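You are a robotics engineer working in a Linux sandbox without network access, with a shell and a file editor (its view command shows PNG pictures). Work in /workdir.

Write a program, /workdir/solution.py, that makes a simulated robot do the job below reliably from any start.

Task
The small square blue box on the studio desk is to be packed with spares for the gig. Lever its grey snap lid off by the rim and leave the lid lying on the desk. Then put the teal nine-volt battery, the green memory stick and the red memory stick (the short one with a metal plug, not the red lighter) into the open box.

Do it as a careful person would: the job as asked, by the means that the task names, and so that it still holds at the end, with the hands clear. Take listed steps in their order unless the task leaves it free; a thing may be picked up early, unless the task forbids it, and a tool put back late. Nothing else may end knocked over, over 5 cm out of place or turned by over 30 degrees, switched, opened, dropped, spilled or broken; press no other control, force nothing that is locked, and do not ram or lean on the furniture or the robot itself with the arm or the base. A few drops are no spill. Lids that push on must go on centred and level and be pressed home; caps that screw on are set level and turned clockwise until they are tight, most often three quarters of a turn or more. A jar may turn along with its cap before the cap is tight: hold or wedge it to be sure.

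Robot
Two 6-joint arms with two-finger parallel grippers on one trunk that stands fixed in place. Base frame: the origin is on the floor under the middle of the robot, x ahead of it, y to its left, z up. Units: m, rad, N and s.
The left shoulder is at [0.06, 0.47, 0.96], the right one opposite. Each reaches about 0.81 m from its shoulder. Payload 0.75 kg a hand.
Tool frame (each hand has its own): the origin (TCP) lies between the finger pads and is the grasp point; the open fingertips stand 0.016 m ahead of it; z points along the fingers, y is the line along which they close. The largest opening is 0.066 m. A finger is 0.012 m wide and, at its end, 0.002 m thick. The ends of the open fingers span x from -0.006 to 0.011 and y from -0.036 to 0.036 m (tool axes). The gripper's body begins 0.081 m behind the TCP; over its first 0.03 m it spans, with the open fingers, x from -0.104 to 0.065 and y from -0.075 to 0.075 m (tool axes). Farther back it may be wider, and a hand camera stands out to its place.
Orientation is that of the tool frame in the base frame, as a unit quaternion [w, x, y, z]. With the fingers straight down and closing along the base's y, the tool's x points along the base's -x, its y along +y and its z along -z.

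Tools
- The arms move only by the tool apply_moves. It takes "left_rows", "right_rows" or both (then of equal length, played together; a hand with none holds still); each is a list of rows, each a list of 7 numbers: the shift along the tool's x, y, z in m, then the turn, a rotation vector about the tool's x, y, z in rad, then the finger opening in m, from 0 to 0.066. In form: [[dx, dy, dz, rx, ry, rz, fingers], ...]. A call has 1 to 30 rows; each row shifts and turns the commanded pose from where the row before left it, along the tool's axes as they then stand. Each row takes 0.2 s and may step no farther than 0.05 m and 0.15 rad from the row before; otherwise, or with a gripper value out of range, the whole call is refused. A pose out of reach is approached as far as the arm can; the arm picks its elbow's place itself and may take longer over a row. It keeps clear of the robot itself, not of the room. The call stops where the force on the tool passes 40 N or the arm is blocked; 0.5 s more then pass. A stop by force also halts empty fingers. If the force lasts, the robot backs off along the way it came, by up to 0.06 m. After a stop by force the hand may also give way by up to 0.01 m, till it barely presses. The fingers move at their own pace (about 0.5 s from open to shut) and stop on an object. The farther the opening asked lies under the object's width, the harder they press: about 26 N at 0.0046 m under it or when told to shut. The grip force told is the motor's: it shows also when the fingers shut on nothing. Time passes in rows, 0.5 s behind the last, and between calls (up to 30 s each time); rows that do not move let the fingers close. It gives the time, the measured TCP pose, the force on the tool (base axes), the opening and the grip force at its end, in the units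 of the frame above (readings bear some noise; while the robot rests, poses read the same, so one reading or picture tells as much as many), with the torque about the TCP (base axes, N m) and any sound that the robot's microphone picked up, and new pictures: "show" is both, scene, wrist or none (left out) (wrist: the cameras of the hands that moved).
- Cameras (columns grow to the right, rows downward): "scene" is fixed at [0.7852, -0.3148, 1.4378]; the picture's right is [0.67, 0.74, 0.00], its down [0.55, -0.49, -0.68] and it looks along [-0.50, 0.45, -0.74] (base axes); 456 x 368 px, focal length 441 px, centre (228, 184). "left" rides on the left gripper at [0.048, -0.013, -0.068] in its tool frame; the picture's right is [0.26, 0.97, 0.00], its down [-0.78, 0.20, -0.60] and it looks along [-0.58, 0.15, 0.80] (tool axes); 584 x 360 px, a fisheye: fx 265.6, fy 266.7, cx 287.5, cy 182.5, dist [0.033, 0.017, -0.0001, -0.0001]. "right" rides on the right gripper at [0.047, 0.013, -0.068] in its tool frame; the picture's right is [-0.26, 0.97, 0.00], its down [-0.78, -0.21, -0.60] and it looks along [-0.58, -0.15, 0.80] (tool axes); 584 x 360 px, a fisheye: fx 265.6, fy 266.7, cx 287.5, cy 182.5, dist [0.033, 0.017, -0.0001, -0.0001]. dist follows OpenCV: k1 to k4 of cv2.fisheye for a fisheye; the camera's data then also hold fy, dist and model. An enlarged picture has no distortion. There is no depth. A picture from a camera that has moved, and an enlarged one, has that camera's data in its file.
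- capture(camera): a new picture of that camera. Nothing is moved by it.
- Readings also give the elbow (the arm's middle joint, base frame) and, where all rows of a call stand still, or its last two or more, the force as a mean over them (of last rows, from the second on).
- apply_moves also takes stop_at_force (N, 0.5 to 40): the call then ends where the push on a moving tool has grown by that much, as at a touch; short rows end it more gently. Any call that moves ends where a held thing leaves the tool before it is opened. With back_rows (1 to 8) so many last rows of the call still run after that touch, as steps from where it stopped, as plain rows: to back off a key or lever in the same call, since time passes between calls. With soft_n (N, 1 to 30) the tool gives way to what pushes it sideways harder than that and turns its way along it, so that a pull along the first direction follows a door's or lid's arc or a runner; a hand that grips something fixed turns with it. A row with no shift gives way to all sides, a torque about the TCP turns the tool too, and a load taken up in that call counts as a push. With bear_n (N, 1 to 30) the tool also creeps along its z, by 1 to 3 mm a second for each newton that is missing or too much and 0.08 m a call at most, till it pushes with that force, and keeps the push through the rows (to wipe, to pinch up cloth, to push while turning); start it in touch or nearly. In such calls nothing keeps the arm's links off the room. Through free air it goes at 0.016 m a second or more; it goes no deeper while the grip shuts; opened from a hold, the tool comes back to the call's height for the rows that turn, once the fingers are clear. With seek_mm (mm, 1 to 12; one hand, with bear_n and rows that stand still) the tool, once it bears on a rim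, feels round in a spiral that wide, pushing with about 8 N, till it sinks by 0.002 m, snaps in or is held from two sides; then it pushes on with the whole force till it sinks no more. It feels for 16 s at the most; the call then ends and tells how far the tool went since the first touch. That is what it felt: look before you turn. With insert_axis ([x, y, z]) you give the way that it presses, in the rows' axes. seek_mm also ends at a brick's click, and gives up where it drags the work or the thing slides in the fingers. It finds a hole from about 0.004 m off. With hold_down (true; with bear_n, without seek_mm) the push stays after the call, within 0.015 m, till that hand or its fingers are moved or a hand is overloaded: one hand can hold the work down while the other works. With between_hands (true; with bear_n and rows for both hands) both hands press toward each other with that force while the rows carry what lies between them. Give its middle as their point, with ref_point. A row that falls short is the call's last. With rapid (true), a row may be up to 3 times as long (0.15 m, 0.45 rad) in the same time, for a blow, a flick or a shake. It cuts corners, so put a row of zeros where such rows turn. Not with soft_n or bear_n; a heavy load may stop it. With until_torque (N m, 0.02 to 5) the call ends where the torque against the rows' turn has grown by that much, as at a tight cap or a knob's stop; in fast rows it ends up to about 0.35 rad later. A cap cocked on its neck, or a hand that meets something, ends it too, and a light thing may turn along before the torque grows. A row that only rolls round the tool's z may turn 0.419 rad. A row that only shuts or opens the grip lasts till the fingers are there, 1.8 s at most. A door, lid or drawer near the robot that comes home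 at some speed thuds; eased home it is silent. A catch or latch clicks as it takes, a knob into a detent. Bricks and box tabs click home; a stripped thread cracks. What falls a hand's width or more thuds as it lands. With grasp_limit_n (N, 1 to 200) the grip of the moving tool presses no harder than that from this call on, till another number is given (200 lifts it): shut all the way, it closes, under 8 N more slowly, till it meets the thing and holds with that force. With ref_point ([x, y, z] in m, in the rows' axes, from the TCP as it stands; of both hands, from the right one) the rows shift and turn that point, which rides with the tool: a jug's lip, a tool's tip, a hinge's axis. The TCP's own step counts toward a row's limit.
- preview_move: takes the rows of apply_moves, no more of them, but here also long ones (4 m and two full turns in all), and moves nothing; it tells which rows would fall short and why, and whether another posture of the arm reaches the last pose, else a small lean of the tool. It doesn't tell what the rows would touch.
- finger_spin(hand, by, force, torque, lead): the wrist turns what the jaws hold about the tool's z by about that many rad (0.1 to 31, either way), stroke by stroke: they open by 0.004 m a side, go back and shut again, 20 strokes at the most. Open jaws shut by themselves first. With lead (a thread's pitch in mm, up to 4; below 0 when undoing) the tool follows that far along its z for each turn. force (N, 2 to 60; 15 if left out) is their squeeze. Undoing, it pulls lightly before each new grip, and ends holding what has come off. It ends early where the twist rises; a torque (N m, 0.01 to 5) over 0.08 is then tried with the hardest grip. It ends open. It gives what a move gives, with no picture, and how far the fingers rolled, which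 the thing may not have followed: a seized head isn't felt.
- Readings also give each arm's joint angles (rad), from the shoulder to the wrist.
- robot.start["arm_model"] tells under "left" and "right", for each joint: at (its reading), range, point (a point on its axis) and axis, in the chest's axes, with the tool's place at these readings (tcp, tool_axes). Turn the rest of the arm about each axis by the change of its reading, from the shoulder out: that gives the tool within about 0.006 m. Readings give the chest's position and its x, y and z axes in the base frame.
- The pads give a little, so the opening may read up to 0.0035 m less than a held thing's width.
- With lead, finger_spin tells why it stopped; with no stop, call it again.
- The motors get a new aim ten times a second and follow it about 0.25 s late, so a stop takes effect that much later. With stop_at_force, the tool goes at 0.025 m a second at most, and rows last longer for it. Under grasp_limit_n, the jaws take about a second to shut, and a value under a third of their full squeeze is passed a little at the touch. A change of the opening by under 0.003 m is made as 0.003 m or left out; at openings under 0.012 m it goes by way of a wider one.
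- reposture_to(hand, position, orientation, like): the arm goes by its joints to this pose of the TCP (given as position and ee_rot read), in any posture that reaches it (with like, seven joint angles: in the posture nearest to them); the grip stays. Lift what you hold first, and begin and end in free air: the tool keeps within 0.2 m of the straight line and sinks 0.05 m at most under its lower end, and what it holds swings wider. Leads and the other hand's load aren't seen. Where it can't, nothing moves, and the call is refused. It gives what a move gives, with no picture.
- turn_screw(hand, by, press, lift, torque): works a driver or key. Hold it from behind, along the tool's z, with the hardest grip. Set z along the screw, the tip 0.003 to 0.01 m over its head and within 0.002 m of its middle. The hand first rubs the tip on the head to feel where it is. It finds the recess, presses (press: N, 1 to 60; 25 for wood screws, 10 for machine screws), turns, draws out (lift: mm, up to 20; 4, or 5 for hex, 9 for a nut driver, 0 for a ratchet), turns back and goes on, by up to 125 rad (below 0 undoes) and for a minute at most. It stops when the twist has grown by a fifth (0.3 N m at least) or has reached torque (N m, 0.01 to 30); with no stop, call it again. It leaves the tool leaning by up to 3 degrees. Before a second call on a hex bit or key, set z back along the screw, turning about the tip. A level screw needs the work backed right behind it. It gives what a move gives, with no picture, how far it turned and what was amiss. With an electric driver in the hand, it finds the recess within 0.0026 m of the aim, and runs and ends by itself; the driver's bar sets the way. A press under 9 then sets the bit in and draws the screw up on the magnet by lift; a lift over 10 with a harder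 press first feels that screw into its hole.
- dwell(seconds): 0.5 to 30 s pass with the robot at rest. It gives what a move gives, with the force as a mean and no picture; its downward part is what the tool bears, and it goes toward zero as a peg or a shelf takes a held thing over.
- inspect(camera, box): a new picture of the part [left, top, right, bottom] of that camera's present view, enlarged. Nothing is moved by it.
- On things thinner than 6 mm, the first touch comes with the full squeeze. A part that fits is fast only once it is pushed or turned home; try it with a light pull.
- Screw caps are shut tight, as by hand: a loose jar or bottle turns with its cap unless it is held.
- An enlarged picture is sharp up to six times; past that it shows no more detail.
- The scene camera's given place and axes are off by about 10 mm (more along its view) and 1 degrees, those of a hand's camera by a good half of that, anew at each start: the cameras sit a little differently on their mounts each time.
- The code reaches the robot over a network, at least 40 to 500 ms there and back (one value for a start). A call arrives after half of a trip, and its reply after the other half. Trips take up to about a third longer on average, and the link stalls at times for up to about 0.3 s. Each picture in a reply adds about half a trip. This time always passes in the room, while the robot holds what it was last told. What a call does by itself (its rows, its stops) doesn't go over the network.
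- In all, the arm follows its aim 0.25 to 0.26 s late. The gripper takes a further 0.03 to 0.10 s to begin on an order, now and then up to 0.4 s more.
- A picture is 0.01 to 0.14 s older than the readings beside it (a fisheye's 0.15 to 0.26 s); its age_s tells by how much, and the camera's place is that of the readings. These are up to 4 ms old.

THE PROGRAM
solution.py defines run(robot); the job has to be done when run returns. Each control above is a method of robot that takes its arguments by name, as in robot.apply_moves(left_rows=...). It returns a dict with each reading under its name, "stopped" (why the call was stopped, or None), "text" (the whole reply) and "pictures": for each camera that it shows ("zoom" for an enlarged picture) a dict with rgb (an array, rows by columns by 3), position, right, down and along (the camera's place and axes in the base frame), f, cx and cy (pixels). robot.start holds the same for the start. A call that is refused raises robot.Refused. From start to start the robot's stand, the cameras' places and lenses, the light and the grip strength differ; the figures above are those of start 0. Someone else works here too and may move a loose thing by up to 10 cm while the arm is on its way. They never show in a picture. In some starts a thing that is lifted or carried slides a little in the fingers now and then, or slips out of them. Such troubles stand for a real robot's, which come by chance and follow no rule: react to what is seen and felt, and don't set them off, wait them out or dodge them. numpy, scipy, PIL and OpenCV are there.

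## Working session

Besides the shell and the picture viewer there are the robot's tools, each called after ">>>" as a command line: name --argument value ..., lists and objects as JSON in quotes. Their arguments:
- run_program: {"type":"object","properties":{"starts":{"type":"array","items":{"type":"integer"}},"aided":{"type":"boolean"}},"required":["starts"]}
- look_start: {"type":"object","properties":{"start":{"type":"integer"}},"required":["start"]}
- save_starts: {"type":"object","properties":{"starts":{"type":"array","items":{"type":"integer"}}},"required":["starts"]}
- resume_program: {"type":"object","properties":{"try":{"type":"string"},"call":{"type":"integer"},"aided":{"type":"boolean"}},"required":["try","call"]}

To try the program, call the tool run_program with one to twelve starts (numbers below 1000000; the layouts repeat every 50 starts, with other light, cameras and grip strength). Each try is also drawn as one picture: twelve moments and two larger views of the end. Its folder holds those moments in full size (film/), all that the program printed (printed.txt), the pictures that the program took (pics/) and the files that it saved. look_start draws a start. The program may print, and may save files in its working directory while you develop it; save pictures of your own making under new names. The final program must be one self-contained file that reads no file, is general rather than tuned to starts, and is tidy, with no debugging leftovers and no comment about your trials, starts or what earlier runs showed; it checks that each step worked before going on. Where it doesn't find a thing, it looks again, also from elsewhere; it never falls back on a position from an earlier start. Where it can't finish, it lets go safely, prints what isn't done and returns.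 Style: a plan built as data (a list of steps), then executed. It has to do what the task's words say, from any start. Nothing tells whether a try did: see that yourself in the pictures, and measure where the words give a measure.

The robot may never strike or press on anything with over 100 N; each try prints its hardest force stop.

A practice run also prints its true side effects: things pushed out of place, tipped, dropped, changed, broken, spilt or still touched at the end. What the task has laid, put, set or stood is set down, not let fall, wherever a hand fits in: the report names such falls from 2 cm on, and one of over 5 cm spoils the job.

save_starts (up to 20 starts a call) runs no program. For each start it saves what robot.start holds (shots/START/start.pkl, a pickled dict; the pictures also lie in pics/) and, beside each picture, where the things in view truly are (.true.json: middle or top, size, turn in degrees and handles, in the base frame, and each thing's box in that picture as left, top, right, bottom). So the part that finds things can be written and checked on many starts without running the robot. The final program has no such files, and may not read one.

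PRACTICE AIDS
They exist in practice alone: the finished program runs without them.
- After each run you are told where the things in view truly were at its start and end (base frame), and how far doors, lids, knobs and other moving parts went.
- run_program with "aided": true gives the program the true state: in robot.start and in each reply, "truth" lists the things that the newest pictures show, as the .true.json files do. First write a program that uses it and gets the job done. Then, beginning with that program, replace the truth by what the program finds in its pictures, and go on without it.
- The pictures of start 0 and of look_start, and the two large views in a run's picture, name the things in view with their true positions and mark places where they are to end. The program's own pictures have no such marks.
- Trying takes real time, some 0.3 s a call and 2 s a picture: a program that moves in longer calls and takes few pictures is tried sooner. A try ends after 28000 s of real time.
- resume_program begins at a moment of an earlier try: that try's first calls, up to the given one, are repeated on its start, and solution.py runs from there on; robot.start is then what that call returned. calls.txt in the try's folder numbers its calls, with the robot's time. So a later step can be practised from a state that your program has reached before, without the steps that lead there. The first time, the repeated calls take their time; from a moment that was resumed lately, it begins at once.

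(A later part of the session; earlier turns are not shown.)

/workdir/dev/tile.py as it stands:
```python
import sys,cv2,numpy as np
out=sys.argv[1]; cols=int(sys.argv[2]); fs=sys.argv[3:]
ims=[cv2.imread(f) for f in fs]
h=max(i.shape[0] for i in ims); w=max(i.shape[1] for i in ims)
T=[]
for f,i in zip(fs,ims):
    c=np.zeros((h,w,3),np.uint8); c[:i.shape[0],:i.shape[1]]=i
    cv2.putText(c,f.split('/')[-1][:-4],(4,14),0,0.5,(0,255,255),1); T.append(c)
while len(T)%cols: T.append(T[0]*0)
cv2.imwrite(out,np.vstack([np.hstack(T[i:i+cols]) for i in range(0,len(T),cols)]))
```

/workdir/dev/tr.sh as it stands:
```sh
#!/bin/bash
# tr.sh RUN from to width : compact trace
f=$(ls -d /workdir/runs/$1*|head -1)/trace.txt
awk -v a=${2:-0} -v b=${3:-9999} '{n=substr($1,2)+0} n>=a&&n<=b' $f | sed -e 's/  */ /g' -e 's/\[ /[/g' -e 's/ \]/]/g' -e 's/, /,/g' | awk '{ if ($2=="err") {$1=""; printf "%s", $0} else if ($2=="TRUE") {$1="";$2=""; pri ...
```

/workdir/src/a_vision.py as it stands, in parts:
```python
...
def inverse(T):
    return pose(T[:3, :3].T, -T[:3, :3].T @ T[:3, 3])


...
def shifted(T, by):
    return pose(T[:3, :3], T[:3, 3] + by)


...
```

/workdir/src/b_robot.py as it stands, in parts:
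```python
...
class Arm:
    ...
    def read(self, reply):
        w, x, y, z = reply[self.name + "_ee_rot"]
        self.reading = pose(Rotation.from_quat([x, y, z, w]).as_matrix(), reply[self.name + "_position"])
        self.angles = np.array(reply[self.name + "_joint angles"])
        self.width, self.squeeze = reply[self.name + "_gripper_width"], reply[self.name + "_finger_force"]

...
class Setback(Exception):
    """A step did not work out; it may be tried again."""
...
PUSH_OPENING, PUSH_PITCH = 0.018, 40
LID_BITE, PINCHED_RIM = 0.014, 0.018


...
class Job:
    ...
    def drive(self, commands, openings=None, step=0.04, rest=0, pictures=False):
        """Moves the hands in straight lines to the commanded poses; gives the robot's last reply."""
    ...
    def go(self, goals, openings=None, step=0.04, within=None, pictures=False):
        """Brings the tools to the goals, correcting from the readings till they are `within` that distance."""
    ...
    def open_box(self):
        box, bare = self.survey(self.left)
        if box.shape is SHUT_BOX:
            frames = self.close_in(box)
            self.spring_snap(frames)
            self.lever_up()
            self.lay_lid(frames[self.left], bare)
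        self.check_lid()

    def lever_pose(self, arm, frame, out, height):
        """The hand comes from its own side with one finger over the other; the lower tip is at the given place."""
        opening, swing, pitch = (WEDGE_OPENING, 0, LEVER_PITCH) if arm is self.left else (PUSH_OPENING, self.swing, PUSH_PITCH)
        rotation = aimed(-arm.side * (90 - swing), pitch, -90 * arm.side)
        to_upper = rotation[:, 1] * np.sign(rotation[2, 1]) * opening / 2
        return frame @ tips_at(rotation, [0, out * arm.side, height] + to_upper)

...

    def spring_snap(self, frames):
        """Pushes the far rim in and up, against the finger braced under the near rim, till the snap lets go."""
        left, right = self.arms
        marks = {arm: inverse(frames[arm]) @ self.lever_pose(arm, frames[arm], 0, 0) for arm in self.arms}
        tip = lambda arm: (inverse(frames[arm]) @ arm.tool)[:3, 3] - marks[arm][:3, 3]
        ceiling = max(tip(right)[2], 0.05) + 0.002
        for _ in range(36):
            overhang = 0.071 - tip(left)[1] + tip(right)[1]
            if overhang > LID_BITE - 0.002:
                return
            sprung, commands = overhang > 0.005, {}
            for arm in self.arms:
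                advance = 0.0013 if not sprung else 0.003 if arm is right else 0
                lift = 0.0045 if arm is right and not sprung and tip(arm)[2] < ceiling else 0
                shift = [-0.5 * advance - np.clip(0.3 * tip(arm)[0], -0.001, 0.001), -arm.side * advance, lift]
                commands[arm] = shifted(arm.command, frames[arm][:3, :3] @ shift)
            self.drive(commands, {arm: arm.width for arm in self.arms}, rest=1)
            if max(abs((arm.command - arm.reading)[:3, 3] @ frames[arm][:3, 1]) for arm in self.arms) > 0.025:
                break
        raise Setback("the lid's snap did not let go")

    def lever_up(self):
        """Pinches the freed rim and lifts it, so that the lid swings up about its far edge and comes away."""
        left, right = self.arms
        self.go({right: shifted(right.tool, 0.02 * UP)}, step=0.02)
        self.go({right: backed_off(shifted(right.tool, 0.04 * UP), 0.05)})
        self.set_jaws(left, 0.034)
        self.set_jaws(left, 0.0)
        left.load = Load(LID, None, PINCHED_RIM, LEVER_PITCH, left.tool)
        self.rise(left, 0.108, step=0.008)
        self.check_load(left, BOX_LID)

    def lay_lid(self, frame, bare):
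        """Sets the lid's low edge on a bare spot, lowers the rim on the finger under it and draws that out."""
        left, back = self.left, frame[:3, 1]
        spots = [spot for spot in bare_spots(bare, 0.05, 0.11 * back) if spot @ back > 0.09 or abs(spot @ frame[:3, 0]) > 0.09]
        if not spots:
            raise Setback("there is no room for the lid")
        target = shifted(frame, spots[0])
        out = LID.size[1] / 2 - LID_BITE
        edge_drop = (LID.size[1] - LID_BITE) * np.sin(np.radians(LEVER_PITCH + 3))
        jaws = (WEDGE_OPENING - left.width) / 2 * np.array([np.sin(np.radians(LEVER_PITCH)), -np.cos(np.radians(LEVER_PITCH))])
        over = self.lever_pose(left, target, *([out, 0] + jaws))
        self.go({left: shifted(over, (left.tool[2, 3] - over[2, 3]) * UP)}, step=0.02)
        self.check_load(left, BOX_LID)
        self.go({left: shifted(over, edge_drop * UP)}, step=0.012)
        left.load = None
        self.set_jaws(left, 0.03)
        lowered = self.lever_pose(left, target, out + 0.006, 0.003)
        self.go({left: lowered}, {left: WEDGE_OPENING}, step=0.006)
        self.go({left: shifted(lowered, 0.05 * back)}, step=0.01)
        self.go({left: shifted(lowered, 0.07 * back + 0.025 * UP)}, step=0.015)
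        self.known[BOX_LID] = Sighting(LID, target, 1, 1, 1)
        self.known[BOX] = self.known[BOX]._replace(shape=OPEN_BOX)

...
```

```bash
cd /workdir && sed -n 392,450p src/b_robot.py
```

```text
    def follow(self, arm, view, thing, before, tolerance):
        """The thing as the hand sees it now, provided that it is still about where it was before."""
        seen = self.note(arm, view, thing, before)
        if seen is None:
            self.known.pop(thing, None)
            raise Setback(f"the {thing.name} is not where it was")
        if apart(seen.pose, before.pose) > tolerance or seen.shape is not before.shape:
            raise Setback(f"the {thing.name} has moved")
        return seen

    def lookout(self, arm, x, y):
        place = np.array([x, y, self.desk + 0.19])
        return tips_at(aimed(0, min(max(arm.steepest(place, 0), 50), 80)), place)

    def find(self, thing, around=None):
        """Where the thing is, as last seen or by looking from one place after another."""
        if thing not in self.known:
            hint = self.spot(self.scene(), thing) or around or self.known.get(BOX)
            x, y = hint.pose[:2, 3] if hint else (0.45, 0.0)
            places = [(x - 0.06, y), (x - 0.1, -y)] + [(x, y) for x in (0.38, 0.3, 0.46) for y in (-0.13, 0.13)]
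            self.searches[thing] += 1
            for x, y in np.roll(places, -(self.searches[thing] // 3), axis=0):
                arm = self.left if y > 0 else self.right
                lookout = self.lookout(arm, x, y)
                if arm.reaches(lookout):
                    self.take_turn(arm)
                    view = self.go({arm: lookout}, {arm: 0.05}, pictures=True)[arm]
                    if self.note(arm, view, thing):
                        for other in set(self.to_pack) - set(self.known):
                            self.note(arm, view, other)
                        break
            else:
                raise Setback(f"the {thing.name} is nowhere in sight")
        return self.known[thing]

    def survey(self, arm):
        """Looks at the box from above and from the scene camera; gives the box and the map of bare desk."""
        x, y = self.find(BOX).pose[:2, 3]
        self.take_turn(arm)
        view = self.go({arm: self.lookout(arm, x - 0.08, y + 0.03 * arm.side)}, {arm: 0.06}, pictures=True)[arm]
        box = self.note(arm, view, BOX)
        if box is None:
            del self.known[BOX]
            raise Setback("the box is not where it was")
        scene = self.scene()
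        from_afar = self.spot(scene, BOX, box)
        return box, bare_desk([(view, box)] + ([(scene, from_afar)] if from_afar else []))

    # ---- steps: getting ready

    def calibrate(self):
        """Finds where each hand's camera sits, from the fingertips' outlines at several openings."""
        shots = {arm: [] for arm in self.arms}
        for opening, shift in ((0.06, 0.0), (0.045, -0.02), (0.025, -0.02)):
            reply = self.drive({arm: shifted(arm.command, [shift, 0, 0.005]) for arm in self.arms},
                               dict.fromkeys(self.arms, opening), rest=3, pictures=True)
            for arm in self.arms:
                shots[arm].append((View(reply["pictures"][arm.name]), arm.width))
        for arm in self.arms:
```

```bash
cd /workdir && python3 - <<'EOF'
import re
s=open('src/b_robot.py').read()
a=s.index('    def spring_snap(self, frames):'); b=s.index('    def lever_up(self):')
s=s[:a]+'''    def spring_snap(self, frames):
        """Bears on the far rim, against the finger braced under the near one, and lifts it till the snap lets go.

        Gives how far the freed lid then overhangs the left fingertip.
        """
        left, right = self.arms
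        marks = {arm: inverse(frames[arm]) @ self.lever_pose(arm, frames[arm], 0, 0) for arm in self.arms}
        tip = lambda arm: (inverse(frames[arm]) @ arm.tool)[:3, 3] - marks[arm][:3, 3]
        lead = lambda arm: (arm.command - arm.reading)[:3, 3] @ frames[arm][:3, :3]
        ceiling, bearing, sprung = tip(right)[2] + 0.006, FIRST_BEARING, False
        for _ in range(50):
            overhang = 0.071 - tip(left)[1] + tip(right)[1]
            if overhang > LEAST_BITE:
                return overhang
            sprung, tipping = sprung or overhang > 0.006, tip(right)[2] > ceiling or lead(right)[2] > 0.04
            if tipping and not sprung:
                bearing += 0.002
            if bearing > HARDEST_BEARING:
                break
            advance = np.clip((bearing - lead(right)[1] + lead(left)[1]) / 2, 0, 0.0025)
            steps = {left: (-advance, 0), right: (advance, -0.012 if tipping else 0.004)}
            if sprung:
                steps = {left: (0, 0), right: (0.003, 0)}
            commands = {}
            for arm, (along, lift) in steps.items():
                shift = [-0.5 * abs(along) - np.clip(0.3 * tip(arm)[0], -0.001, 0.001), along, lift]
                commands[arm] = shifted(arm.command, frames[arm][:3, :3] @ shift)
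            reply = self.drive(commands, {arm: arm.width for arm in self.arms}, rest=1)
            sprung = sprung or "pop" in (reply.get("heard") or "")
        raise Setback("the lid's snap did not let go")

'''+s[b:]
s=s.replace("LID_BITE, PINCHED_RIM = 0.014, 0.018\n","""LEAST_BITE, PINCHED_RIM = 0.012, 0.018
FIRST_BEARING, HARDEST_BEARING = 0.025, 0.04  # how far the two commands together lie inside the box
""")
s=s.replace("""            self.spring_snap(frames)
            self.lever_up()
            self.lay_lid(frames[self.left], bare)""","""            bite = self.spring_snap(frames)
            self.lever_up()
            self.lay_lid(frames[self.left], bite, bare)""")
s=s.replace("def lay_lid(self, frame, bare):","def lay_lid(self, frame, bite, bare):").replace("LID_BITE","bite")
open('src/b_robot.py','w').write(s)
EOF
./build.sh; grep -n "bite" src/b_robot.py
```

```text
1268 solution.py
463:            bite = self.spring_snap(frames)
465:            self.lay_lid(frames[self.left], bite, bare)
533:    def lay_lid(self, frame, bite, bare):
540:        out = LID.size[1] / 2 - bite
541:        edge_drop = (LID.size[1] - bite) * np.sin(np.radians(LEVER_PITCH + 3))
```

>>> run_program --starts '[1]' --aided true

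```text
start 1: the program ran to its end; ended at 352 s after 186 calls; force stops 2, the hardest at 40 N; side effects: none; picture: runs/046_start1/film.png
truly, at the start (base frame, m): ear plug box middle [0.49, 0.13, 0.771], turned -90.0 degrees; nine volt battery middle [0.53, -0.09, 0.792], turned -90.0 degrees; memory stick middle [0.476, -0.03, 0.787], turned -90.0 degrees; memory stick middle [0.566, -0.02, 0.787], turned -90.0 degrees; ear plug box lid middle [0.49, 0.13, 0.803], turned -90.0 degrees; laptop lid middle [0.526, -0.141, 0.78], turned to -0.0 degrees (shut 0.0, open 103.0); laptop middle [0.533, -0.141, 0.761], turned -86.0 degrees; video adapter middle [0.62, 0.165, 0.755], turned 76.0 degrees; white adapter lead middle [0.565, 0.077, 0.759]; usb plug middle [0.566, 0.07, 0.754], turned 80.0 degrees; loose usb cable middle [0.659, 0.182, 0.755]; usb plug middle [0.677, 0.316, 0.754], turned -62.0 degrees; first f key middle [0.514, -0.474, 0.856], turned to -0.0 degrees (shut 0.0, open 4.0); red keyboard octave down button middle [0.625, -0.421, 0.88], slid to -0.0 (shut 0.0, open 0.002); first f sharp key middle [0.534, -0.486, 0.865], turned to -0.0 degrees (shut 0.0, open 6.0); loose audio cable middle [0.752, 0.159, 0.763]
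truly, at the end (base frame, m): ear plug box middle [0.491, 0.134, 0.771], turned -94.0 degrees; nine volt battery middle [0.492, 0.136, 0.762], turned -94.0 degrees; memory stick middle [0.476, -0.03, 0.787], turned -90.0 degrees; memory stick middle [0.566, -0.02, 0.787], turned -90.0 degrees; ear plug box lid middle [0.503, 0.269, 0.761], turned -106.0 degrees; first f key middle [0.514, -0.474, 0.856], turned to -0.0 degrees (shut 0.0, open 4.0); first a key middle [0.51, -0.52, 0.855], turned to -0.0 degrees (shut 0.0, open 4.0); laptop lid middle [0.526, -0.141, 0.78], turned to -0.0 degrees (shut 0.0, open 103.0); first b key middle [0.515, -0.544, 0.856], turned to -0.0 degrees (shut 0.0, open 4.0); laptop middle [0.533, -0.141, 0.761], turned -86.0 degrees; red keyboard octave down button middle [0.625, -0.421, 0.88], slid to -0.0 (shut 0.0, open 0.002); second c key middle [0.515, -0.564, 0.856], turned to -0.0 degrees (shut 0.0, open 4.0); red keyboard arp button middle [0.625, -0.451, 0.88], slid to -0.0 (shut 0.0, open 0.002); second c sharp key middle [0.535, -0.576, 0.865], turned to -0.0 degrees (shut 0.0, open 6.0); red keyboard hold button middle [0.626, -0.481, 0.88], slid to -0.0 (shut 0.0, open 0.002); second d sharp key middle [0.535, -0.599, 0.865], turned to -0.0 degrees (shut 0.0, open 6.0)
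truly, parts that move: laptop lid turns from 0 (shut) to 103 (open) degrees: -0 at the start, -0 to -0 on the way, -0 at the end; first f key turns from 0 (shut) to 4 (open) degrees: -0 at the start, -0 to -0 on the way, -0 at the end; red keyboard octave down button slides from 0 (shut) to 2 (open) mm: -0 at the start, -0 to -0 on the way, -0 at the end; first f sharp key turns from 0 (shut) to 6 (open) degrees: -0 at the start, -0 to -0 on the way, -0 at the end; red keyboard octave up button slides from 0 (shut) to 2 (open) mm: -0 at the start, -0 to -0 on the way, -0 at the end; red keyboard cutoff knob turns from 0 (shut) to 270 (open) degrees: 108 at the start, 108 to 108 on the way, 108 at the end; red keyboard arp button slides from 0 (shut) to 2 (open) mm: -0 at the start, -0 to -0 on the way, -0 at the end; kick fader slides from 0 (shut) to 80 (open) mm: -0 at the start, -0 to -0 on the way, -0 at the end
lever the lid off and lay it on the desk: stopped in row 2 (right hand): the force on the tool passed its limit at 40 N (the readings are from after the stop); the commanded pose is now the measured one
lever the lid off and lay it on the desk: stopped in row 2 (right hand): the force on the tool passed its limit at 40 N (the readings are from after the stop); the commanded pose is now the measured one
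lever the lid off and lay it on the desk: the box is out of reach
put the battery into the box: stopped in row 7 (left hand): the held thing left the tool; the commanded pose is now the measured one
put the battery into the box: the box has moved
put the battery into the box: the box has moved
put the green memory stick into the box: the green memory stick cannot be brought within reach
put the green memory stick into the box: the green memory stick cannot be brought within reach
put the green memory stick into the box: the green memory stick cannot be brought within reach
put the green memory stick into the box: the green memory stick cannot be brought within reach
put the green memory stick into the box: the green memory stick cannot be brought within reach
put the green memory stick into the box: the green memory stick cannot be brought within reach
put the green memory stick into the box: the green memory stick cannot be brought within reach
put the green memory stick into the box: the green memory stick cannot be brought within reach
Not done: put the green memory stick into the box; put the red memory stick into the box
```

```bash
cd /workdir && dev/tr.sh 046_start1 11 175 150 | grep -v -e wide -e "BOX near"
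```

```text
[11] l 479,168,815 lag 0,0,5 w44.9 f0 r 483,81,825 lag 1,-4,1 w18.0 f0 err -1,-1,1 0,-2,-2
  T  box [491,133,771] y-90 t0 | lid [491,133,803] y-90 t0
[12] l 483,161,807 lag 0,3,4 w44.9 f0 r 484,91,818 lag 2,-0,6 w18.4 f1 err 1,0,0 1,2,3
[12] == spring_snap 
[13] l 484,160,807 lag 3,5,4 w45.2 f1 r 484,92,818 lag 3,-2,2 w18.4 f1
  T  box [491,133,771] y-91 t0 | lid [491,133,803] y-91 t0
[14] l 484,159,808 lag 6,6,4 w45.2 f0 r 484,92,819 lag 4,-4,-1 w18.4 f1
  T  box [492,132,772] y-91 t2 | lid [492,133,804] y-91 t2
[15] l 484,159,806 lag 8,8,2 w45.6 f1 r 484,92,821 lag 6,-6,-3 w18.4 f1
  T  lid [492,133,805] y-91 t2
[16] l 484,158,805 lag 9,10,1 w45.6 f2 r 485,92,822 lag 8,-8,-6 w18.4 f0
  T  box [492,131,773] y-91 t3 | lid [492,133,805] y-91 t3
[17] l 483,158,803 lag 11,13,-0 w45.6 f2 r 484,93,823 lag 9,-10,-9 w18.4 f1
  T  box [491,131,773] y-91 t4 | lid [491,133,805] y-91 t4
[18] l 483,158,803 lag 11,13,-1 w45.6 f2 r 484,93,823 lag 9,-11,-13 w18.4 f1
[19] l 482,158,802 lag 10,13,-2 w45.6 f1 r 484,93,823 lag 9,-11,-17 w18.4 f1
  T  box [490,131,773] y-91 t3 | lid [490,133,805] y-91 t3
[20] l 481,157,802 lag 10,12,-2 w45.6 f2 r 483,92,823 lag 8,-11,-21 w18.7 f2
  T  box [490,130,773] y-92 t3 | lid [490,132,805] y-92 t3
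[21] l 480,157,802 lag 9,12,-2 w45.6 f2 r 483,92,823 lag 7,-12,-25 w18.7 f2
  T  box [489,129,775] y-91 t6 | lid [489,132,807] y-91 t6
[22] l 479,156,802 lag 8,11,-2 w45.6 f2 r 482,93,826 lag 6,-12,-26 w18.7 f1
  T  box [490,129,776] y-90 t9 | lid [490,134,808] y-90 t9
[23] l 480,156,802 lag 8,13,-2 w46.6 f4 r 484,94,829 lag 8,-12,-11 w19.0 f3
  T  box [491,130,776] y-89 t9 | lid [491,135,808] y-89 t9
[24] l 480,156,802 lag 9,15,-2 w46.6 f5 r 487,95,829 lag 12,-12,1 w19.0 f4
  T  box [493,131,775] y-87 t8 | lid [493,135,807] y-87 t8
[25] l 482,158,802 lag 11,18,-2 w46.2 f3 r 492,95,826 lag 18,-13,10 w20.1 f5
  T  box [496,132,771] y-85 t0 | lid [496,132,803] y-85 t0
[26] l 482,158,801 lag 12,18,-2 w46.2 f3 r 496,93,817 lag 24,-16,13 w20.7 f7
  T  lid [496,133,803] y-85 t0
[27] l 483,158,801 lag 12,18,-2 w46.2 f3 r 496,93,817 lag 25,-15,9 w20.7 f7
  T  box [496,133,771] y-85 t0
[28] l 483,158,801 lag 13,18,-2 w45.9 f2 r 496,93,817 lag 26,-15,5 w20.7 f7
  T  box [496,132,771] y-85 t0 | lid [496,132,803] y-85 t0
[29] l 482,158,801 lag 13,18,-2 w45.9 f3 r 496,93,817 lag 26,-15,1 w20.7 f7
  T  box [495,132,771] y-86 t0 | lid [495,132,803] y-86 t0
[30] l 482,158,801 lag 13,18,-3 w45.9 f2 r 494,93,817 lag 26,-16,-3 w20.7 f6
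  T  box [494,132,771] y-87 t0 | lid [494,132,803] y-87 t0
[31] l 482,158,801 lag 13,18,-3 w45.9 f2 r 492,92,818 lag 25,-16,-7 w20.4 f6
  T  box [492,131,771] y-89 t0 | lid [492,131,803] y-89 t0
[32] l 481,157,801 lag 12,17,-3 w45.9 f2 r 490,91,818 lag 23,-17,-10 w20.1 f6
  T  box [491,131,771] y-90 t0 | lid [491,131,803] y-90 t0
[33] l 481,157,801 lag 12,17,-3 w45.9 f2 r 489,91,818 lag 23,-17,-14 w20.1 f5
  T  box [490,130,772] y-92 t2 | lid [490,131,804] y-92 t2
[34] l 480,156,801 lag 11,16,-3 w45.9 f3 r 486,92,820 lag 22,-16,-16 w20.1 f4
  T  box [489,130,773] y-93 t4 | lid [489,132,805] y-93 t4
[35] l 480,156,801 lag 11,16,-3 w46.2 f2 r 484,93,822 lag 20,-15,-18 w19.7 f4
  T  box [488,130,774] y-95 t6 | lid [488,133,806] y-95 t6
[36] l 480,156,801 lag 10,16,-3 w46.2 f4 r 482,93,825 lag 17,-15,-19 w19.4 f4
  T  box [488,130,775] y-95 t6 | lid [488,133,807] y-95 t6
[37] l 480,156,801 lag 11,17,-3 w46.6 f4 r 482,94,826 lag 17,-15,-7 w19.4 f4
  T  box [489,130,775] y-95 t7 | lid [489,134,807] y-95 t7
[38] l 481,157,801 lag 12,19,-3 w46.9 f6 r 483,94,826 lag 18,-16,6 w19.4 f4
[39] HEARD None stopped in row 2 (right hand): the force on the tool passed its limit at 40 N (the readings are from after the stop); the commanded po
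  T  box [491,132,772] y-92 t2 | lid [491,133,804] y-92 t2
[39] STOP stopped in row 2 (right hand): the force on the tool passed its limit at 40 N (the readings are from after the stop); the commanded pose is 
[39] l 482,158,800 lag 0,0,0 w45.2 f1 r 487,92,821 lag 0,0,0 w18.7 f2
[39] == recover
  T  box [491,132,771] y-92 t0 | lid [491,132,803] y-92 t0
[40] l 482,158,800 lag -0,0,-0 w47.9 f0 r 485,93,820 lag -2,0,-1 w39.4 f0
  T  box [491,139,771] y-92 t0 | lid [491,139,803] y-92 t0
[41] l 482,193,808 lag -2,-3,-11 w47.9 f0 r 466,68,839 lag -5,2,-11 w39.4 f0 err 0,-3,0 -1,4,10
[42] l 484,195,880 lag -5,0,-13 w47.9 f0 err 2,2,2
[43] r 466,70,887 lag -5,-1,-16 w39.4 f0 err 0,1,10
[43] == survey left
[44] r 299,-297,995 lag 0,4,4 w39.4 f0 err -1,3,7
[45] l 403,168,954 lag -1,2,3 w59.8 f0 err 1,0,1
[46] == close_in 
[47] l 496,239,889 lag -1,-2,5 w44.9 f0 r 498,74,896 lag -4,0,13 w18.4 f0 err 2,-2,3 -4,2,11
[48] l 487,195,834 lag -2,2,2 w44.9 f0 r 482,81,856 lag -0,4,19 w18.4 f0 err -0,2,-2 -3,4,8
[49] l 480,178,814 lag -4,1,3 w44.9 f0 r 479,91,827 lag -0,-3,6 w18.4 f0 err -3,-1,-0 -3,-1,-0
  T  box [491,140,771] y-92 t0 | lid [491,140,803] y-92 t0
[50] l 486,168,808 lag 1,1,4 w44.9 f0 r 483,99,818 lag 3,-2,9 w18.7 f0 err 2,-1,0 1,1,3
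[50] == spring_snap 
  T  box [491,140,771] y-93 t0 | lid [491,140,803] y-93 t0
[51] l 487,168,807 lag 4,3,4 w45.2 f0 r 484,99,818 lag 5,-4,5 w18.7 f1
[52] l 487,167,807 lag 6,4,3 w45.2 f0 r 483,99,819 lag 7,-6,1 w18.7 f1
  T  box [491,139,771] y-93 t1 | lid [491,140,804] y-93 t1
[53] l 485,166,804 lag 6,6,1 w45.6 f2 r 484,99,820 lag 8,-9,-2 w18.7 f1
  T  box [491,139,772] y-93 t2 | lid [491,140,804] y-93 t2
[54] l 485,166,804 lag 8,8,0 w45.6 f1 r 483,99,821 lag 10,-11,-5 w19.0 f1
  T  box [491,138,773] y-93 t3 | lid [491,140,805] y-93 t3
[55] l 485,165,803 lag 9,10,-1 w45.6 f2 r 484,100,822 lag 12,-13,-8 w19.0 f2
[56] l 485,165,802 lag 10,10,-1 w45.6 f2 r 484,100,823 lag 13,-13,-11 w19.0 f1
  T  box [490,138,773] y-93 t3 | lid [490,139,805] y-93 t3
[57] l 484,165,802 lag 9,10,-1 w45.6 f1 r 483,100,822 lag 12,-14,-15 w19.0 f1
  T  box [490,138,773] y-94 t3 | lid [490,139,805] y-94 t3
[58] l 484,165,802 lag 9,10,-1 w45.6 f2 r 483,100,822 lag 12,-14,-19 w19.0 f1
  T  box [489,136,775] y-94 t8 | lid [489,140,807] y-94 t8
[59] l 483,164,802 lag 8,9,-2 w45.6 f2 r 481,101,827 lag 10,-12,-18 w19.0 f1
  T  box [489,136,777] y-94 t10 | lid [490,141,808] y-94 t10
[60] l 483,164,802 lag 9,11,-2 w46.2 f4 r 482,102,830 lag 12,-14,-4 w19.0 f2
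[61] HEARD None stopped in row 2 (right hand): the force on the tool passed its limit at 40 N (the readings are from after the stop); the commanded po
  T  box [492,137,776] y-92 t10 | lid [492,142,808] y-92 t10
[61] STOP stopped in row 2 (right hand): the force on the tool passed its limit at 40 N (the readings are from after the stop); the commanded pose is 
[61] l 485,165,802 lag 0,0,0 w45.6 f1 r 488,102,830 lag 0,0,0 w18.7 f0
[61] == recover
  T  box [491,138,771] y-92 t0 | lid [491,138,803] y-92 t0
[62] l 485,165,802 lag 0,0,-0 w44.9 f0 r 488,102,830 lag -1,0,0 w39.8 f0
[63] l 486,201,809 lag -2,-2,-11 w44.9 f0 r 468,77,843 lag -4,2,-16 w39.8 f0 err 0,-1,-0 -1,3,4
[64] l 488,202,879 lag -4,-0,-14 w44.9 f0 err 1,1,1
[65] r 467,78,882 lag -6,-1,-22 w39.8 f0 err -0,1,5
[65] == survey left
[66] r 299,-301,989 lag -1,4,-1 w39.8 f0 err -1,-1,2
[67] l 401,176,949 lag -1,2,-2 w59.8 f0 err -1,0,-4
[68] == close_in 
[68] == recover
[68] == survey left
[69] l 422,186,953 lag -2,-2,-9 w59.8 f0 err -3,-0,1
[70] == close_in 
[71] l 501,237,886 lag -2,-2,3 w44.9 f0 r 503,68,890 lag -2,-2,7 w17.7 f0 err 2,1,0 -3,-0,5
[72] l 485,192,834 lag -2,1,5 w44.9 f0 r 485,77,849 lag 2,3,14 w17.7 f0 err -2,0,-0 -1,1,2
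[73] l 483,177,814 lag -1,1,4 w44.9 f0 r 482,90,825 lag 1,-2,5 w17.7 f0 err -1,-1,-0 -0,-1,-2
  T  box [492,140,771] y-93 t0 | lid [492,140,803] y-93 t0
[74] l 484,168,809 lag 0,1,5 w44.9 f0 r 483,99,819 lag 2,1,9 w17.7 f0 err 0,-1,1 0,2,3
[74] == spring_snap 
  T  box [491,140,771] y-93 t0 | lid [491,140,803] y-93 t0
[75] l 486,167,808 lag 3,3,5 w45.2 f0 r 482,100,819 lag 3,-1,5 w18.0 f1
  T  box [492,140,771] y-93 t0 | lid [492,140,803] y-93 t0
[76] l 487,167,808 lag 6,5,5 w45.6 f1 r 482,99,819 lag 4,-4,2 w18.0 f1
  T  box [493,139,772] y-93 t2 | lid [493,140,804] y-93 t2
[77] l 486,166,806 lag 7,6,3 w45.6 f1 r 483,99,821 lag 6,-6,-0 w18.0 f1
  T  box [493,138,772] y-93 t1 | lid [493,139,804] y-93 t1
[78] l 484,166,805 lag 8,8,2 w45.6 f1 r 483,99,821 lag 7,-9,-4 w18.0 f2
  T  box [493,138,773] y-93 t3 | lid [493,140,805] y-93 t3
[79] l 484,165,804 lag 9,10,1 w45.6 f2 r 484,100,823 lag 9,-11,-7 w18.4 f1
[80] HEARD pop None
  T  box [491,126,771] y-91 t0 | lid [494,148,805] y-99 t2
[80] l 478,153,805 lag 3,-0,2 w45.2 f0 r 472,109,824 lag -2,-3,-9 w17.7 f0
[80] == lever_up
  T  box [491,125,771] y-91 t0 | lid [493,148,805] y-100 t3
[81] r 472,110,851 lag -3,-4,-23 w17.7 f0 err 1,1,7
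  T  lid [493,147,805] y-100 t3
[82] r 451,78,927 lag -1,2,-15 w17.7 f0 err -1,0,3
[83] HEARD None stopped in row 2 (left hand): the held thing left the tool; the commanded pose is now the measured one
  T  box [493,120,771] y-91 t0 | lid [494,140,808] y-99 t10
  T  lid [491,141,805] y-99 t5
[84] l 476,153,804 lag 1,-0,1 w34.3 f1
  T  box [493,119,771] y-92 t0 | lid [492,137,808] y-101 t14
[85] l 478,151,810 lag 4,-2,7 w27.5 f24
  T  box [489,139,771] y-96 t0 | lid [491,146,842] y-112 t40
[86] l 478,153,850 lag -2,2,-15 w15.6 f25 err -1,2,-5
[86] == lay_lid 
  T  lid [500,255,837] y-112 t39
[87] l 489,262,847 lag -2,-1,-2 w15.6 f25 err -1,-1,-3
  T  lid [503,257,785] y-114 t39
[88] l 491,263,796 lag 1,-1,12 w15.6 f25 err 2,0,8
  T  lid [502,259,779] y-110 t34
[89] l 491,263,790 lag 1,-0,6 w29.6 f0
  T  lid [502,263,771] y-105 t16
[90] l 490,261,776 lag -1,1,6 w44.5 f0 err -0,1,1
  T  lid [503,269,761] y-106 t0
[91] l 495,306,776 lag 1,-6,8 w44.2 f0 err 2,-5,2
[92] l 495,331,800 lag -2,-3,-8 w44.5 f0 err 0,0,1
[92] == check_lid
[92] == survey left
[93] r 301,-302,987 lag 3,1,-1 w17.7 f0 err 1,-2,-0
[94] l 498,332,870 lag -2,-1,-9 w44.5 f0 err 3,1,2
[95] l 404,178,954 lag 0,4,3 w59.8 f0 err 1,3,1
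 v097_058 LID near e0.35 c0.99 s0.93 at 491,257,744 yaw-9 lean1 d 5,19,1
[97] == pass_over battery
[97] == survey left
[98] l 414,187,954 lag 1,2,-8 w59.8 f0 err -3,2,1
[99] == pick right battery Grip(angle=0,pitch=64)
[100] l 301,300,989 lag 2,-0,-1 w59.8 f0 err 1,1,2
[101] r 507,-94,896 lag -1,-3,5 w47.6 f0 err -2,-3,3
 v101_063 BATTERY near e1.00 c0.97 s1.00 at 534,-87,783 yaw7 lean4 d -28,-2,11
[102] r 503,-90,860 lag 4,2,11 w47.6 f0 err 0,0,0
 v102_064 BATTERY near e1.00 c0.98 s1.00 at 532,-85,783 yaw7 lean4 d -2,2,0
[103] r 513,-87,830 lag -2,1,5 w47.6 f0 err -2,-1,-1
 v103_065 BATTERY near e1.00 c0.97 s1.00 at 532,-84,783 yaw7 lean3 d 0,-0,0
[104] r 531,-81,810 lag -0,3,6 w47.6 f0
[105] r 531,-81,811 lag 2,1,-13 w47.6 f0
[106] r 531,-81,810 lag 1,-0,-15 w47.6 f0 err 4,3,5
 v107_066 BATTERY near e0.99 c0.95 s1.00 at 531,-86,784 yaw7 lean3 d -1,-1,1
  T  battery [530,-86,792] y-90 t1
[108] r 531,-81,811 lag 1,-0,-14 w25.2 f26
  T  battery [533,-82,821] y-90 t1 | lid [503,269,761] y-106 t0
[109] r 534,-77,841 lag -2,-2,-21 w25.2 f26 err 3,4,5
  T  battery [431,66,820] y-56 t0
[110] r 431,73,838 lag 2,0,6 w25.2 f26 err 3,3,5
 v110_067 BATTERY hand e0.86 c0.92 s0.96 at 432,72,811 yaw40 lean5 d 1,-1,-1
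  T  battery [429,65,773] y-56 t0
[111] r 428,71,791 lag 3,2,9 w25.2 f26 err 1,1,1
  T  battery [429,66,760] y-57 t1
[112] r 428,73,778 lag 1,1,6 w25.2 f26 err 1,2,3
[112] == let_go right
  T  battery [429,67,758] y-56 t0
[113] r 429,74,779 lag 2,2,6 w33.3 f0
[114] r 432,79,842 lag -0,-2,-22 w33.3 f0 err 3,6,6
[114] == pick left battery Grip(angle=0,pitch=88)
[115] r 435,84,886 lag -0,-2,-23 w33.3 f0 err 3,5,10
[116] r 303,-299,987 lag 5,3,-1 w33.3 f0 err 3,1,1
[117] l 427,70,885 lag 0,1,3 w47.6 f0 err -1,-1,2
 v117_068 BATTERY near e1.00 c0.98 s1.00 at 441,82,745 yaw39 lean10 d 11,10,-7
[118] l 437,83,825 lag 1,-2,8 w47.6 f0 err -3,1,-1
 v118_069 BATTERY near e1.00 c0.85 s1.00 at 437,77,747 yaw39 lean8 d -2,-5,2
[119] l 440,74,798 lag 3,3,4 w47.6 f0 err 3,-2,2
 v119_070 BATTERY near e1.00 c0.84 s1.00 at 435,72,748 yaw39 lean2 d -2,-3,1
[120] l 434,76,766 lag 4,1,6 w47.6 f0
[121] l 434,76,766 lag 1,4,1 w47.9 f1
[122] l 434,75,766 lag 1,4,1 w47.9 f0 err -2,2,-3
 v123_071 BATTERY near e1.00 c0.78 s1.00 at 434,71,748 yaw39 lean4 d -1,-1,0
  T  battery [427,69,759] y-56 t0
[124] l 434,74,766 lag 1,3,1 w25.2 f26
[125] HEARD None stopped in row 7 (left hand): the held thing left the tool; the commanded pose is now the measured one
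  T  battery [429,71,758] y-47 t0
[125] STOP stopped in row 7 (left hand): the held thing left the tool; the commanded pose is now the measured one
[125] l 433,76,830 lag 0,0,0 w0.0 f20
[125] == recover
[126] l 433,77,830 lag 0,0,-0 w0.0 f21
[127] l 434,75,882 lag -2,2,-15 w0.0 f21 err 1,-1,6
[127] == look_into_box left battery
[128] l 487,160,848 lag 1,-4,8 w61.5 f0 err -2,-1,1
 v128_073 BATTERY inbox e0.23 c0.47 s1.00 at 523,148,749 yaw-179 lean4 d 28,7,-2
 v128_074 BATTERY_ON_EDGE inbox e0.36 c0.61 s1.00 at 543,139,737 yaw92 lean13 d 49,-2,-14
[130] l 490,160,870 lag -4,1,-17 w61.5 f0 err 3,0,3
[131] l 387,56,947 lag 1,2,-4 w49.6 f0 err 1,1,-5
[131] == pick left battery Grip(angle=0,pitch=88)
[132] l 448,77,887 lag 0,-1,6 w49.6 f0 err 1,0,6
 v132_080 BATTERY near e0.92 c0.95 s1.00 at 434,70,741 yaw-132 lean10 d -12,-6,-9
[133] l 434,72,818 lag 4,-1,5 w49.6 f0 err -1,3,-4
 v133_081 BATTERY near e0.88 c0.85 s1.00 at 433,74,748 yaw-132 lean1 d -2,4,7
[134] l 435,70,799 lag 5,-4,9 w49.6 f0 err 2,-3,2
 v134_082 BATTERY near e0.95 c0.80 s1.00 at 432,73,749 yaw-132 lean2 d -1,-1,0
[135] l 428,73,769 lag 3,-1,8 w49.6 f0
[136] l 430,72,769 lag 1,0,4 w49.6 f0 err -1,1,-1
 v137_083 BATTERY near e0.88 c0.73 s1.00 at 432,72,748 yaw-133 lean0 d -0,-0,-1
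  T  battery [428,71,759] y-47 t0
[138] l 429,71,769 lag 1,-0,4 w25.2 f26
  T  battery [428,70,823] y-48 t0
[139] l 429,71,834 lag -4,5,-18 w25.2 f26 err -0,0,5
[139] == lower_into_box left battery
  T  battery [483,141,842] y83 t4
[140] l 490,142,853 lag -6,1,-12 w25.2 f26 err -5,1,-12
 v140_084 BATTERY hand e0.93 c0.80 s0.89 at 488,143,832 yaw-2 lean2 d -0,0,0
  T  battery [495,129,794] y83 t6
[141] l 502,130,806 lag -1,0,4 w25.2 f26 err -1,-0,4
 v141_087 BATTERY hand e0.97 c0.79 s0.89 at 500,131,785 yaw-1 lean0 d 0,0,-0
[141] == recover
  T  battery [495,128,792] y83 t5
[142] l 502,129,804 lag 0,-1,-2 w25.2 f25
  T  battery [497,127,802] y84 t5
[143] l 504,128,814 lag -4,2,-25 w25.2 f26 err 1,-1,-2
  T  battery [427,76,796] y-48 t8
[144] l 429,75,808 lag -1,4,-20 w25.2 f26 err -1,3,-1
  T  battery [429,73,762] y-49 t8
[145] l 431,72,774 lag 3,0,7 w25.2 f26 err 1,0,5
  T  battery [429,74,758] y-49 t0
[146] l 431,72,772 lag 3,-0,4 w35.0 f0
  T  battery [427,75,758] y-49 t0
[147] l 430,71,863 lag -2,4,-21 w35.0 f0 err -1,-1,2
[147] == look_into_box left battery
  T  box [493,141,771] y-95 t0
[148] l 480,168,804 lag -1,-1,-4 w61.9 f0 err -5,3,-9
[148] == recover
[149] l 481,168,867 lag -3,2,-21 w61.9 f0 err 1,0,0
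[149] == look_into_box left battery
[150] l 490,151,855 lag -2,-0,1 w61.9 f0 err -1,1,1
 v150_093 BATTERY inbox e0.36 c0.35 s1.00 at 504,151,748 yaw-177 lean0 d 4,6,-4
 v150_094 BATTERY_ON_EDGE inbox e0.34 c0.47 s1.00 at 519,153,770 yaw93 lean11 d 19,9,17
[152] l 357,43,945 lag -2,1,-22 w50.0 f0 err -2,-1,-2
[152] == pick left battery Grip(angle=0,pitch=88)
[153] l 435,82,878 lag -0,-1,-2 w46.9 f0 err 1,-1,-2
 v153_099 BATTERY near e1.00 c0.97 s1.00 at 436,81,746 yaw47 lean6 d -0,-4,-2
[154] l 433,84,825 lag 2,-1,5 w46.9 f0 err -2,4,-3
 v154_100 BATTERY near e1.00 c0.90 s1.00 at 433,79,749 yaw47 lean2 d -2,-2,3
[155] l 432,80,796 lag 3,-3,5 w46.9 f0 err -2,-0,-3
 v155_101 BATTERY near e1.00 c0.77 s1.00 at 433,79,749 yaw47 lean0 d -1,-1,-0
[156] l 436,78,770 lag 4,-5,8 w46.9 f0 err 2,-2,0
 v157_102 BATTERY near e0.90 c0.49 s1.00 at 432,78,749 yaw47 lean0 d -1,-1,0
  T  battery [429,73,758] y-49 t0
[158] l 436,78,770 lag 4,-5,8 w25.2 f26
  T  battery [436,66,815] y-49 t2
[159] l 443,72,826 lag 0,1,-18 w25.2 f26 err 7,-6,4
[159] == lower_into_box left battery
  T  battery [500,137,863] y-96 t3
[160] l 507,138,874 lag -0,-1,-17 w25.2 f26 err 5,-6,7
 v160_103 BATTERY hand e0.87 c0.80 s0.89 at 504,138,853 yaw0 lean2 d 0,0,-0
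  T  battery [503,127,823] y-96 t5
[161] l 512,128,836 lag 5,-2,6 w25.2 f26 err 7,-5,4
 v161_105 BATTERY hand e0.97 c0.80 s0.88 at 509,127,815 yaw0 lean3 d -0,-0,0
  T  battery [491,140,808] y-95 t7
[162] l 500,140,821 lag -2,6,-18 w25.2 f26
  T  battery [493,137,807] y-95 t6
[163] l 501,137,820 lag 1,3,1 w25.2 f26 err -1,1,0
  T  box [492,137,771] y-95 t0 | battery [493,136,767] y-95 t6
[164] l 501,136,780 lag 2,1,4 w25.2 f26 err -1,-0,0
[164] == let_go left
  T  box [491,132,771] y-94 t0 | battery [493,134,762] y-93 t0
[165] l 501,136,780 lag 1,1,3 w33.0 f0
  T  box [491,134,771] y-94 t0 | battery [492,136,762] y-94 t0
[166] l 501,137,837 lag -4,6,-21 w33.0 f0 err -0,0,3
[166] == look_into_box left battery
[167] l 500,137,867 lag -3,5,-21 w33.0 f0 err -1,0,3
[168] l 485,147,847 lag 0,1,4 w61.9 f0 err -4,3,-1
 v168_109 BATTERY inbox e0.95 c0.87 s1.00 at 503,141,747 yaw-177 lean14 d 6,3,-7
 v168_110 BATTERY_ON_EDGE inbox e0.58 c0.89 s1.00 at 497,146,761 yaw3 lean21 d -0,8,7
[168] == pass_over green memory stick
[168] == survey left
[169] l 488,144,868 lag 0,2,-20 w61.9 f0 err 3,-2,2
[170] l 417,169,953 lag 3,1,-12 w59.2 f0 err -0,1,1
[171] == recover
[171] == pass_over green memory stick
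[171] == survey left
[172] l 427,175,954 lag -1,0,2 w59.2 f0 err 0,1,-0
[173] == recover
[173] == pass_over green memory stick
[173] == survey left
[174] l 429,176,954 lag 0,0,2 w59.2 f0 err 1,0,-1
[175] == recover
[175] == pass_over green memory stick
[175] == survey left
```

View /workdir/runs/046_start1/film.png

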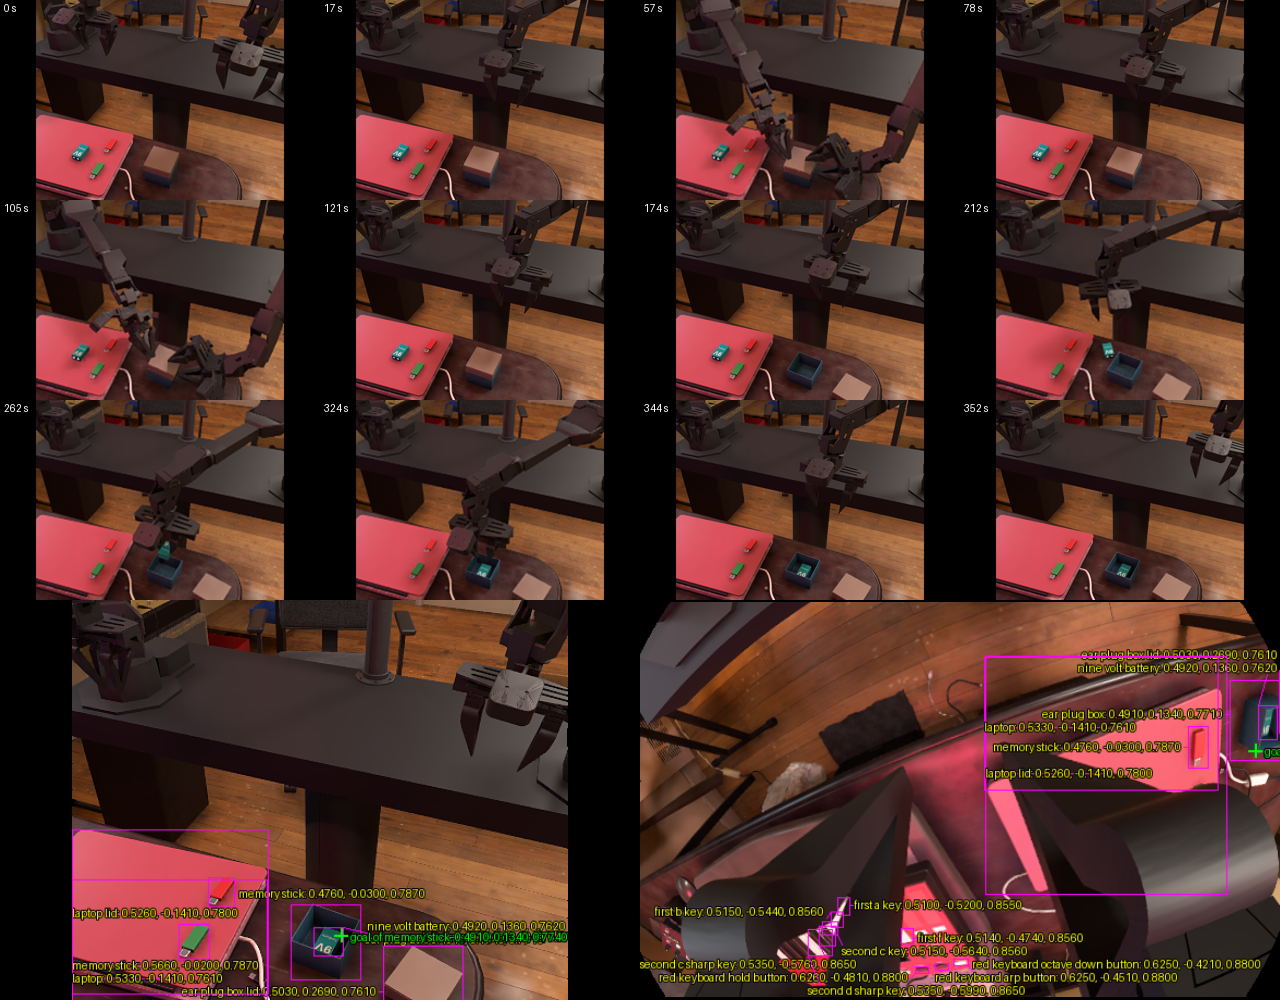

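```bash
cd /workdir && dev/tr.sh 046_start1 0 190 150 | grep -e GREEN -e RED_ | head -20;  dev/tr.sh 046_start1 139 150 150 | grep -e BOX; dev/tr.sh 046_start1 168 172 150; ls runs/046_start1/bare*; python3 dev/tile.py viz/t.png 2 runs/046_start1/v140_*BOX*.jpg runs/046_start1/v141_*BOX*.jpg runs/046_start1/v148*BOX*.jpg
```

```text
 v006_007 RED_STICK wide e0.89 c0.89 s1.00 at 496,-24,780 yaw6 lean1 d -5,6,10
 v006_008 GREEN_STICK wide e0.68 c0.49 s0.12 at 353,212,772 yaw59 lean0 d -218,291,2
 v131_079 GREEN_STICK wide e1.00 c0.69 s0.42 at 612,-4,767 yaw-174 lean0 d 6,-2,0
 v140_085 OPEN_BOX near e0.81 c0.75 s0.44 at 498,142,736 yaw-1 lean3 d 4,1,-11
 v140_086 OPEN_BOX wide e0.87 c0.73 s0.50 at 500,140,718 yaw-1 lean4 d 27,-12,-28
 v141_088 OPEN_BOX near e0.60 c0.77 s0.42 at 499,152,727 yaw0 lean1 d -3,21,8
 v141_089 OPEN_BOX wide e0.84 c0.60 s0.48 at 503,162,714 yaw-1 lean6 d 16,-4,-24
 v148_090 OPEN_BOX near e0.45 c0.91 s0.96 at 516,137,701 yaw1 lean5 d 21,-20,-11
 v148_091 OPEN_BOX wide e0.64 c0.90 s0.87 at 500,140,753 yaw1 lean3 d -8,2,23
 v150_092 OPEN_BOX near e0.96 c0.83 s0.96 at 498,135,749 yaw1 lean5 d -3,-8,-3

[168] l 485,147,847 lag 0,1,4 w61.9 f0 err -4,3,-1
 v168_108 OPEN_BOX near e0.93 c0.80 s0.96 at 498,127,752 yaw2 lean6 d -1,-9,5
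 v168_109 BATTERY inbox e0.95 c0.87 s1.00 at 503,141,747 yaw-177 lean14 d 6,3,-7
 v168_110 BATTERY_ON_EDGE inbox e0.58 c0.89 s1.00 at 497,146,761 yaw3 lean21 d -0,8,7
[168] == pass_over green memory stick
[168] == survey left
[169] l 488,144,868 lag 0,2,-20 w61.9 f0 err 3,-2,2
[170] l 417,169,953 lag 3,1,-12 w59.2 f0 err -0,1,1
 v170_111 OPEN_BOX near e0.77 c0.90 s1.00 at 499,144,748 yaw3 lean2 d 2,6,-2
 v171_112 OPEN_BOX near e0.83 c0.94 s1.00 at 496,113,735 yaw-4 lean1 d -11,-32,-16
[171] == recover
[171] == pass_over green memory stick
[171] == survey left
[172] l 427,175,954 lag -1,0,2 w59.2 f0 err 0,1,-0
 v172_114 OPEN_BOX near e0.81 c0.85 s0.94 at 506,143,750 yaw2 lean1 d -0,-1,-1
runs/046_start1/bare008.png
runs/046_start1/bare046.png
runs/046_start1/bare068.png
runs/046_start1/bare070.png
runs/046_start1/bare096.png
runs/046_start1/bare099.png
runs/046_start1/bare171.png
runs/046_start1/bare173.png
runs/046_start1/bare175.png
runs/046_start1/bare177.png
runs/046_start1/bare179.png
runs/046_start1/bare181.png
runs/046_start1/bare183.png
runs/046_start1/bare185.png
```

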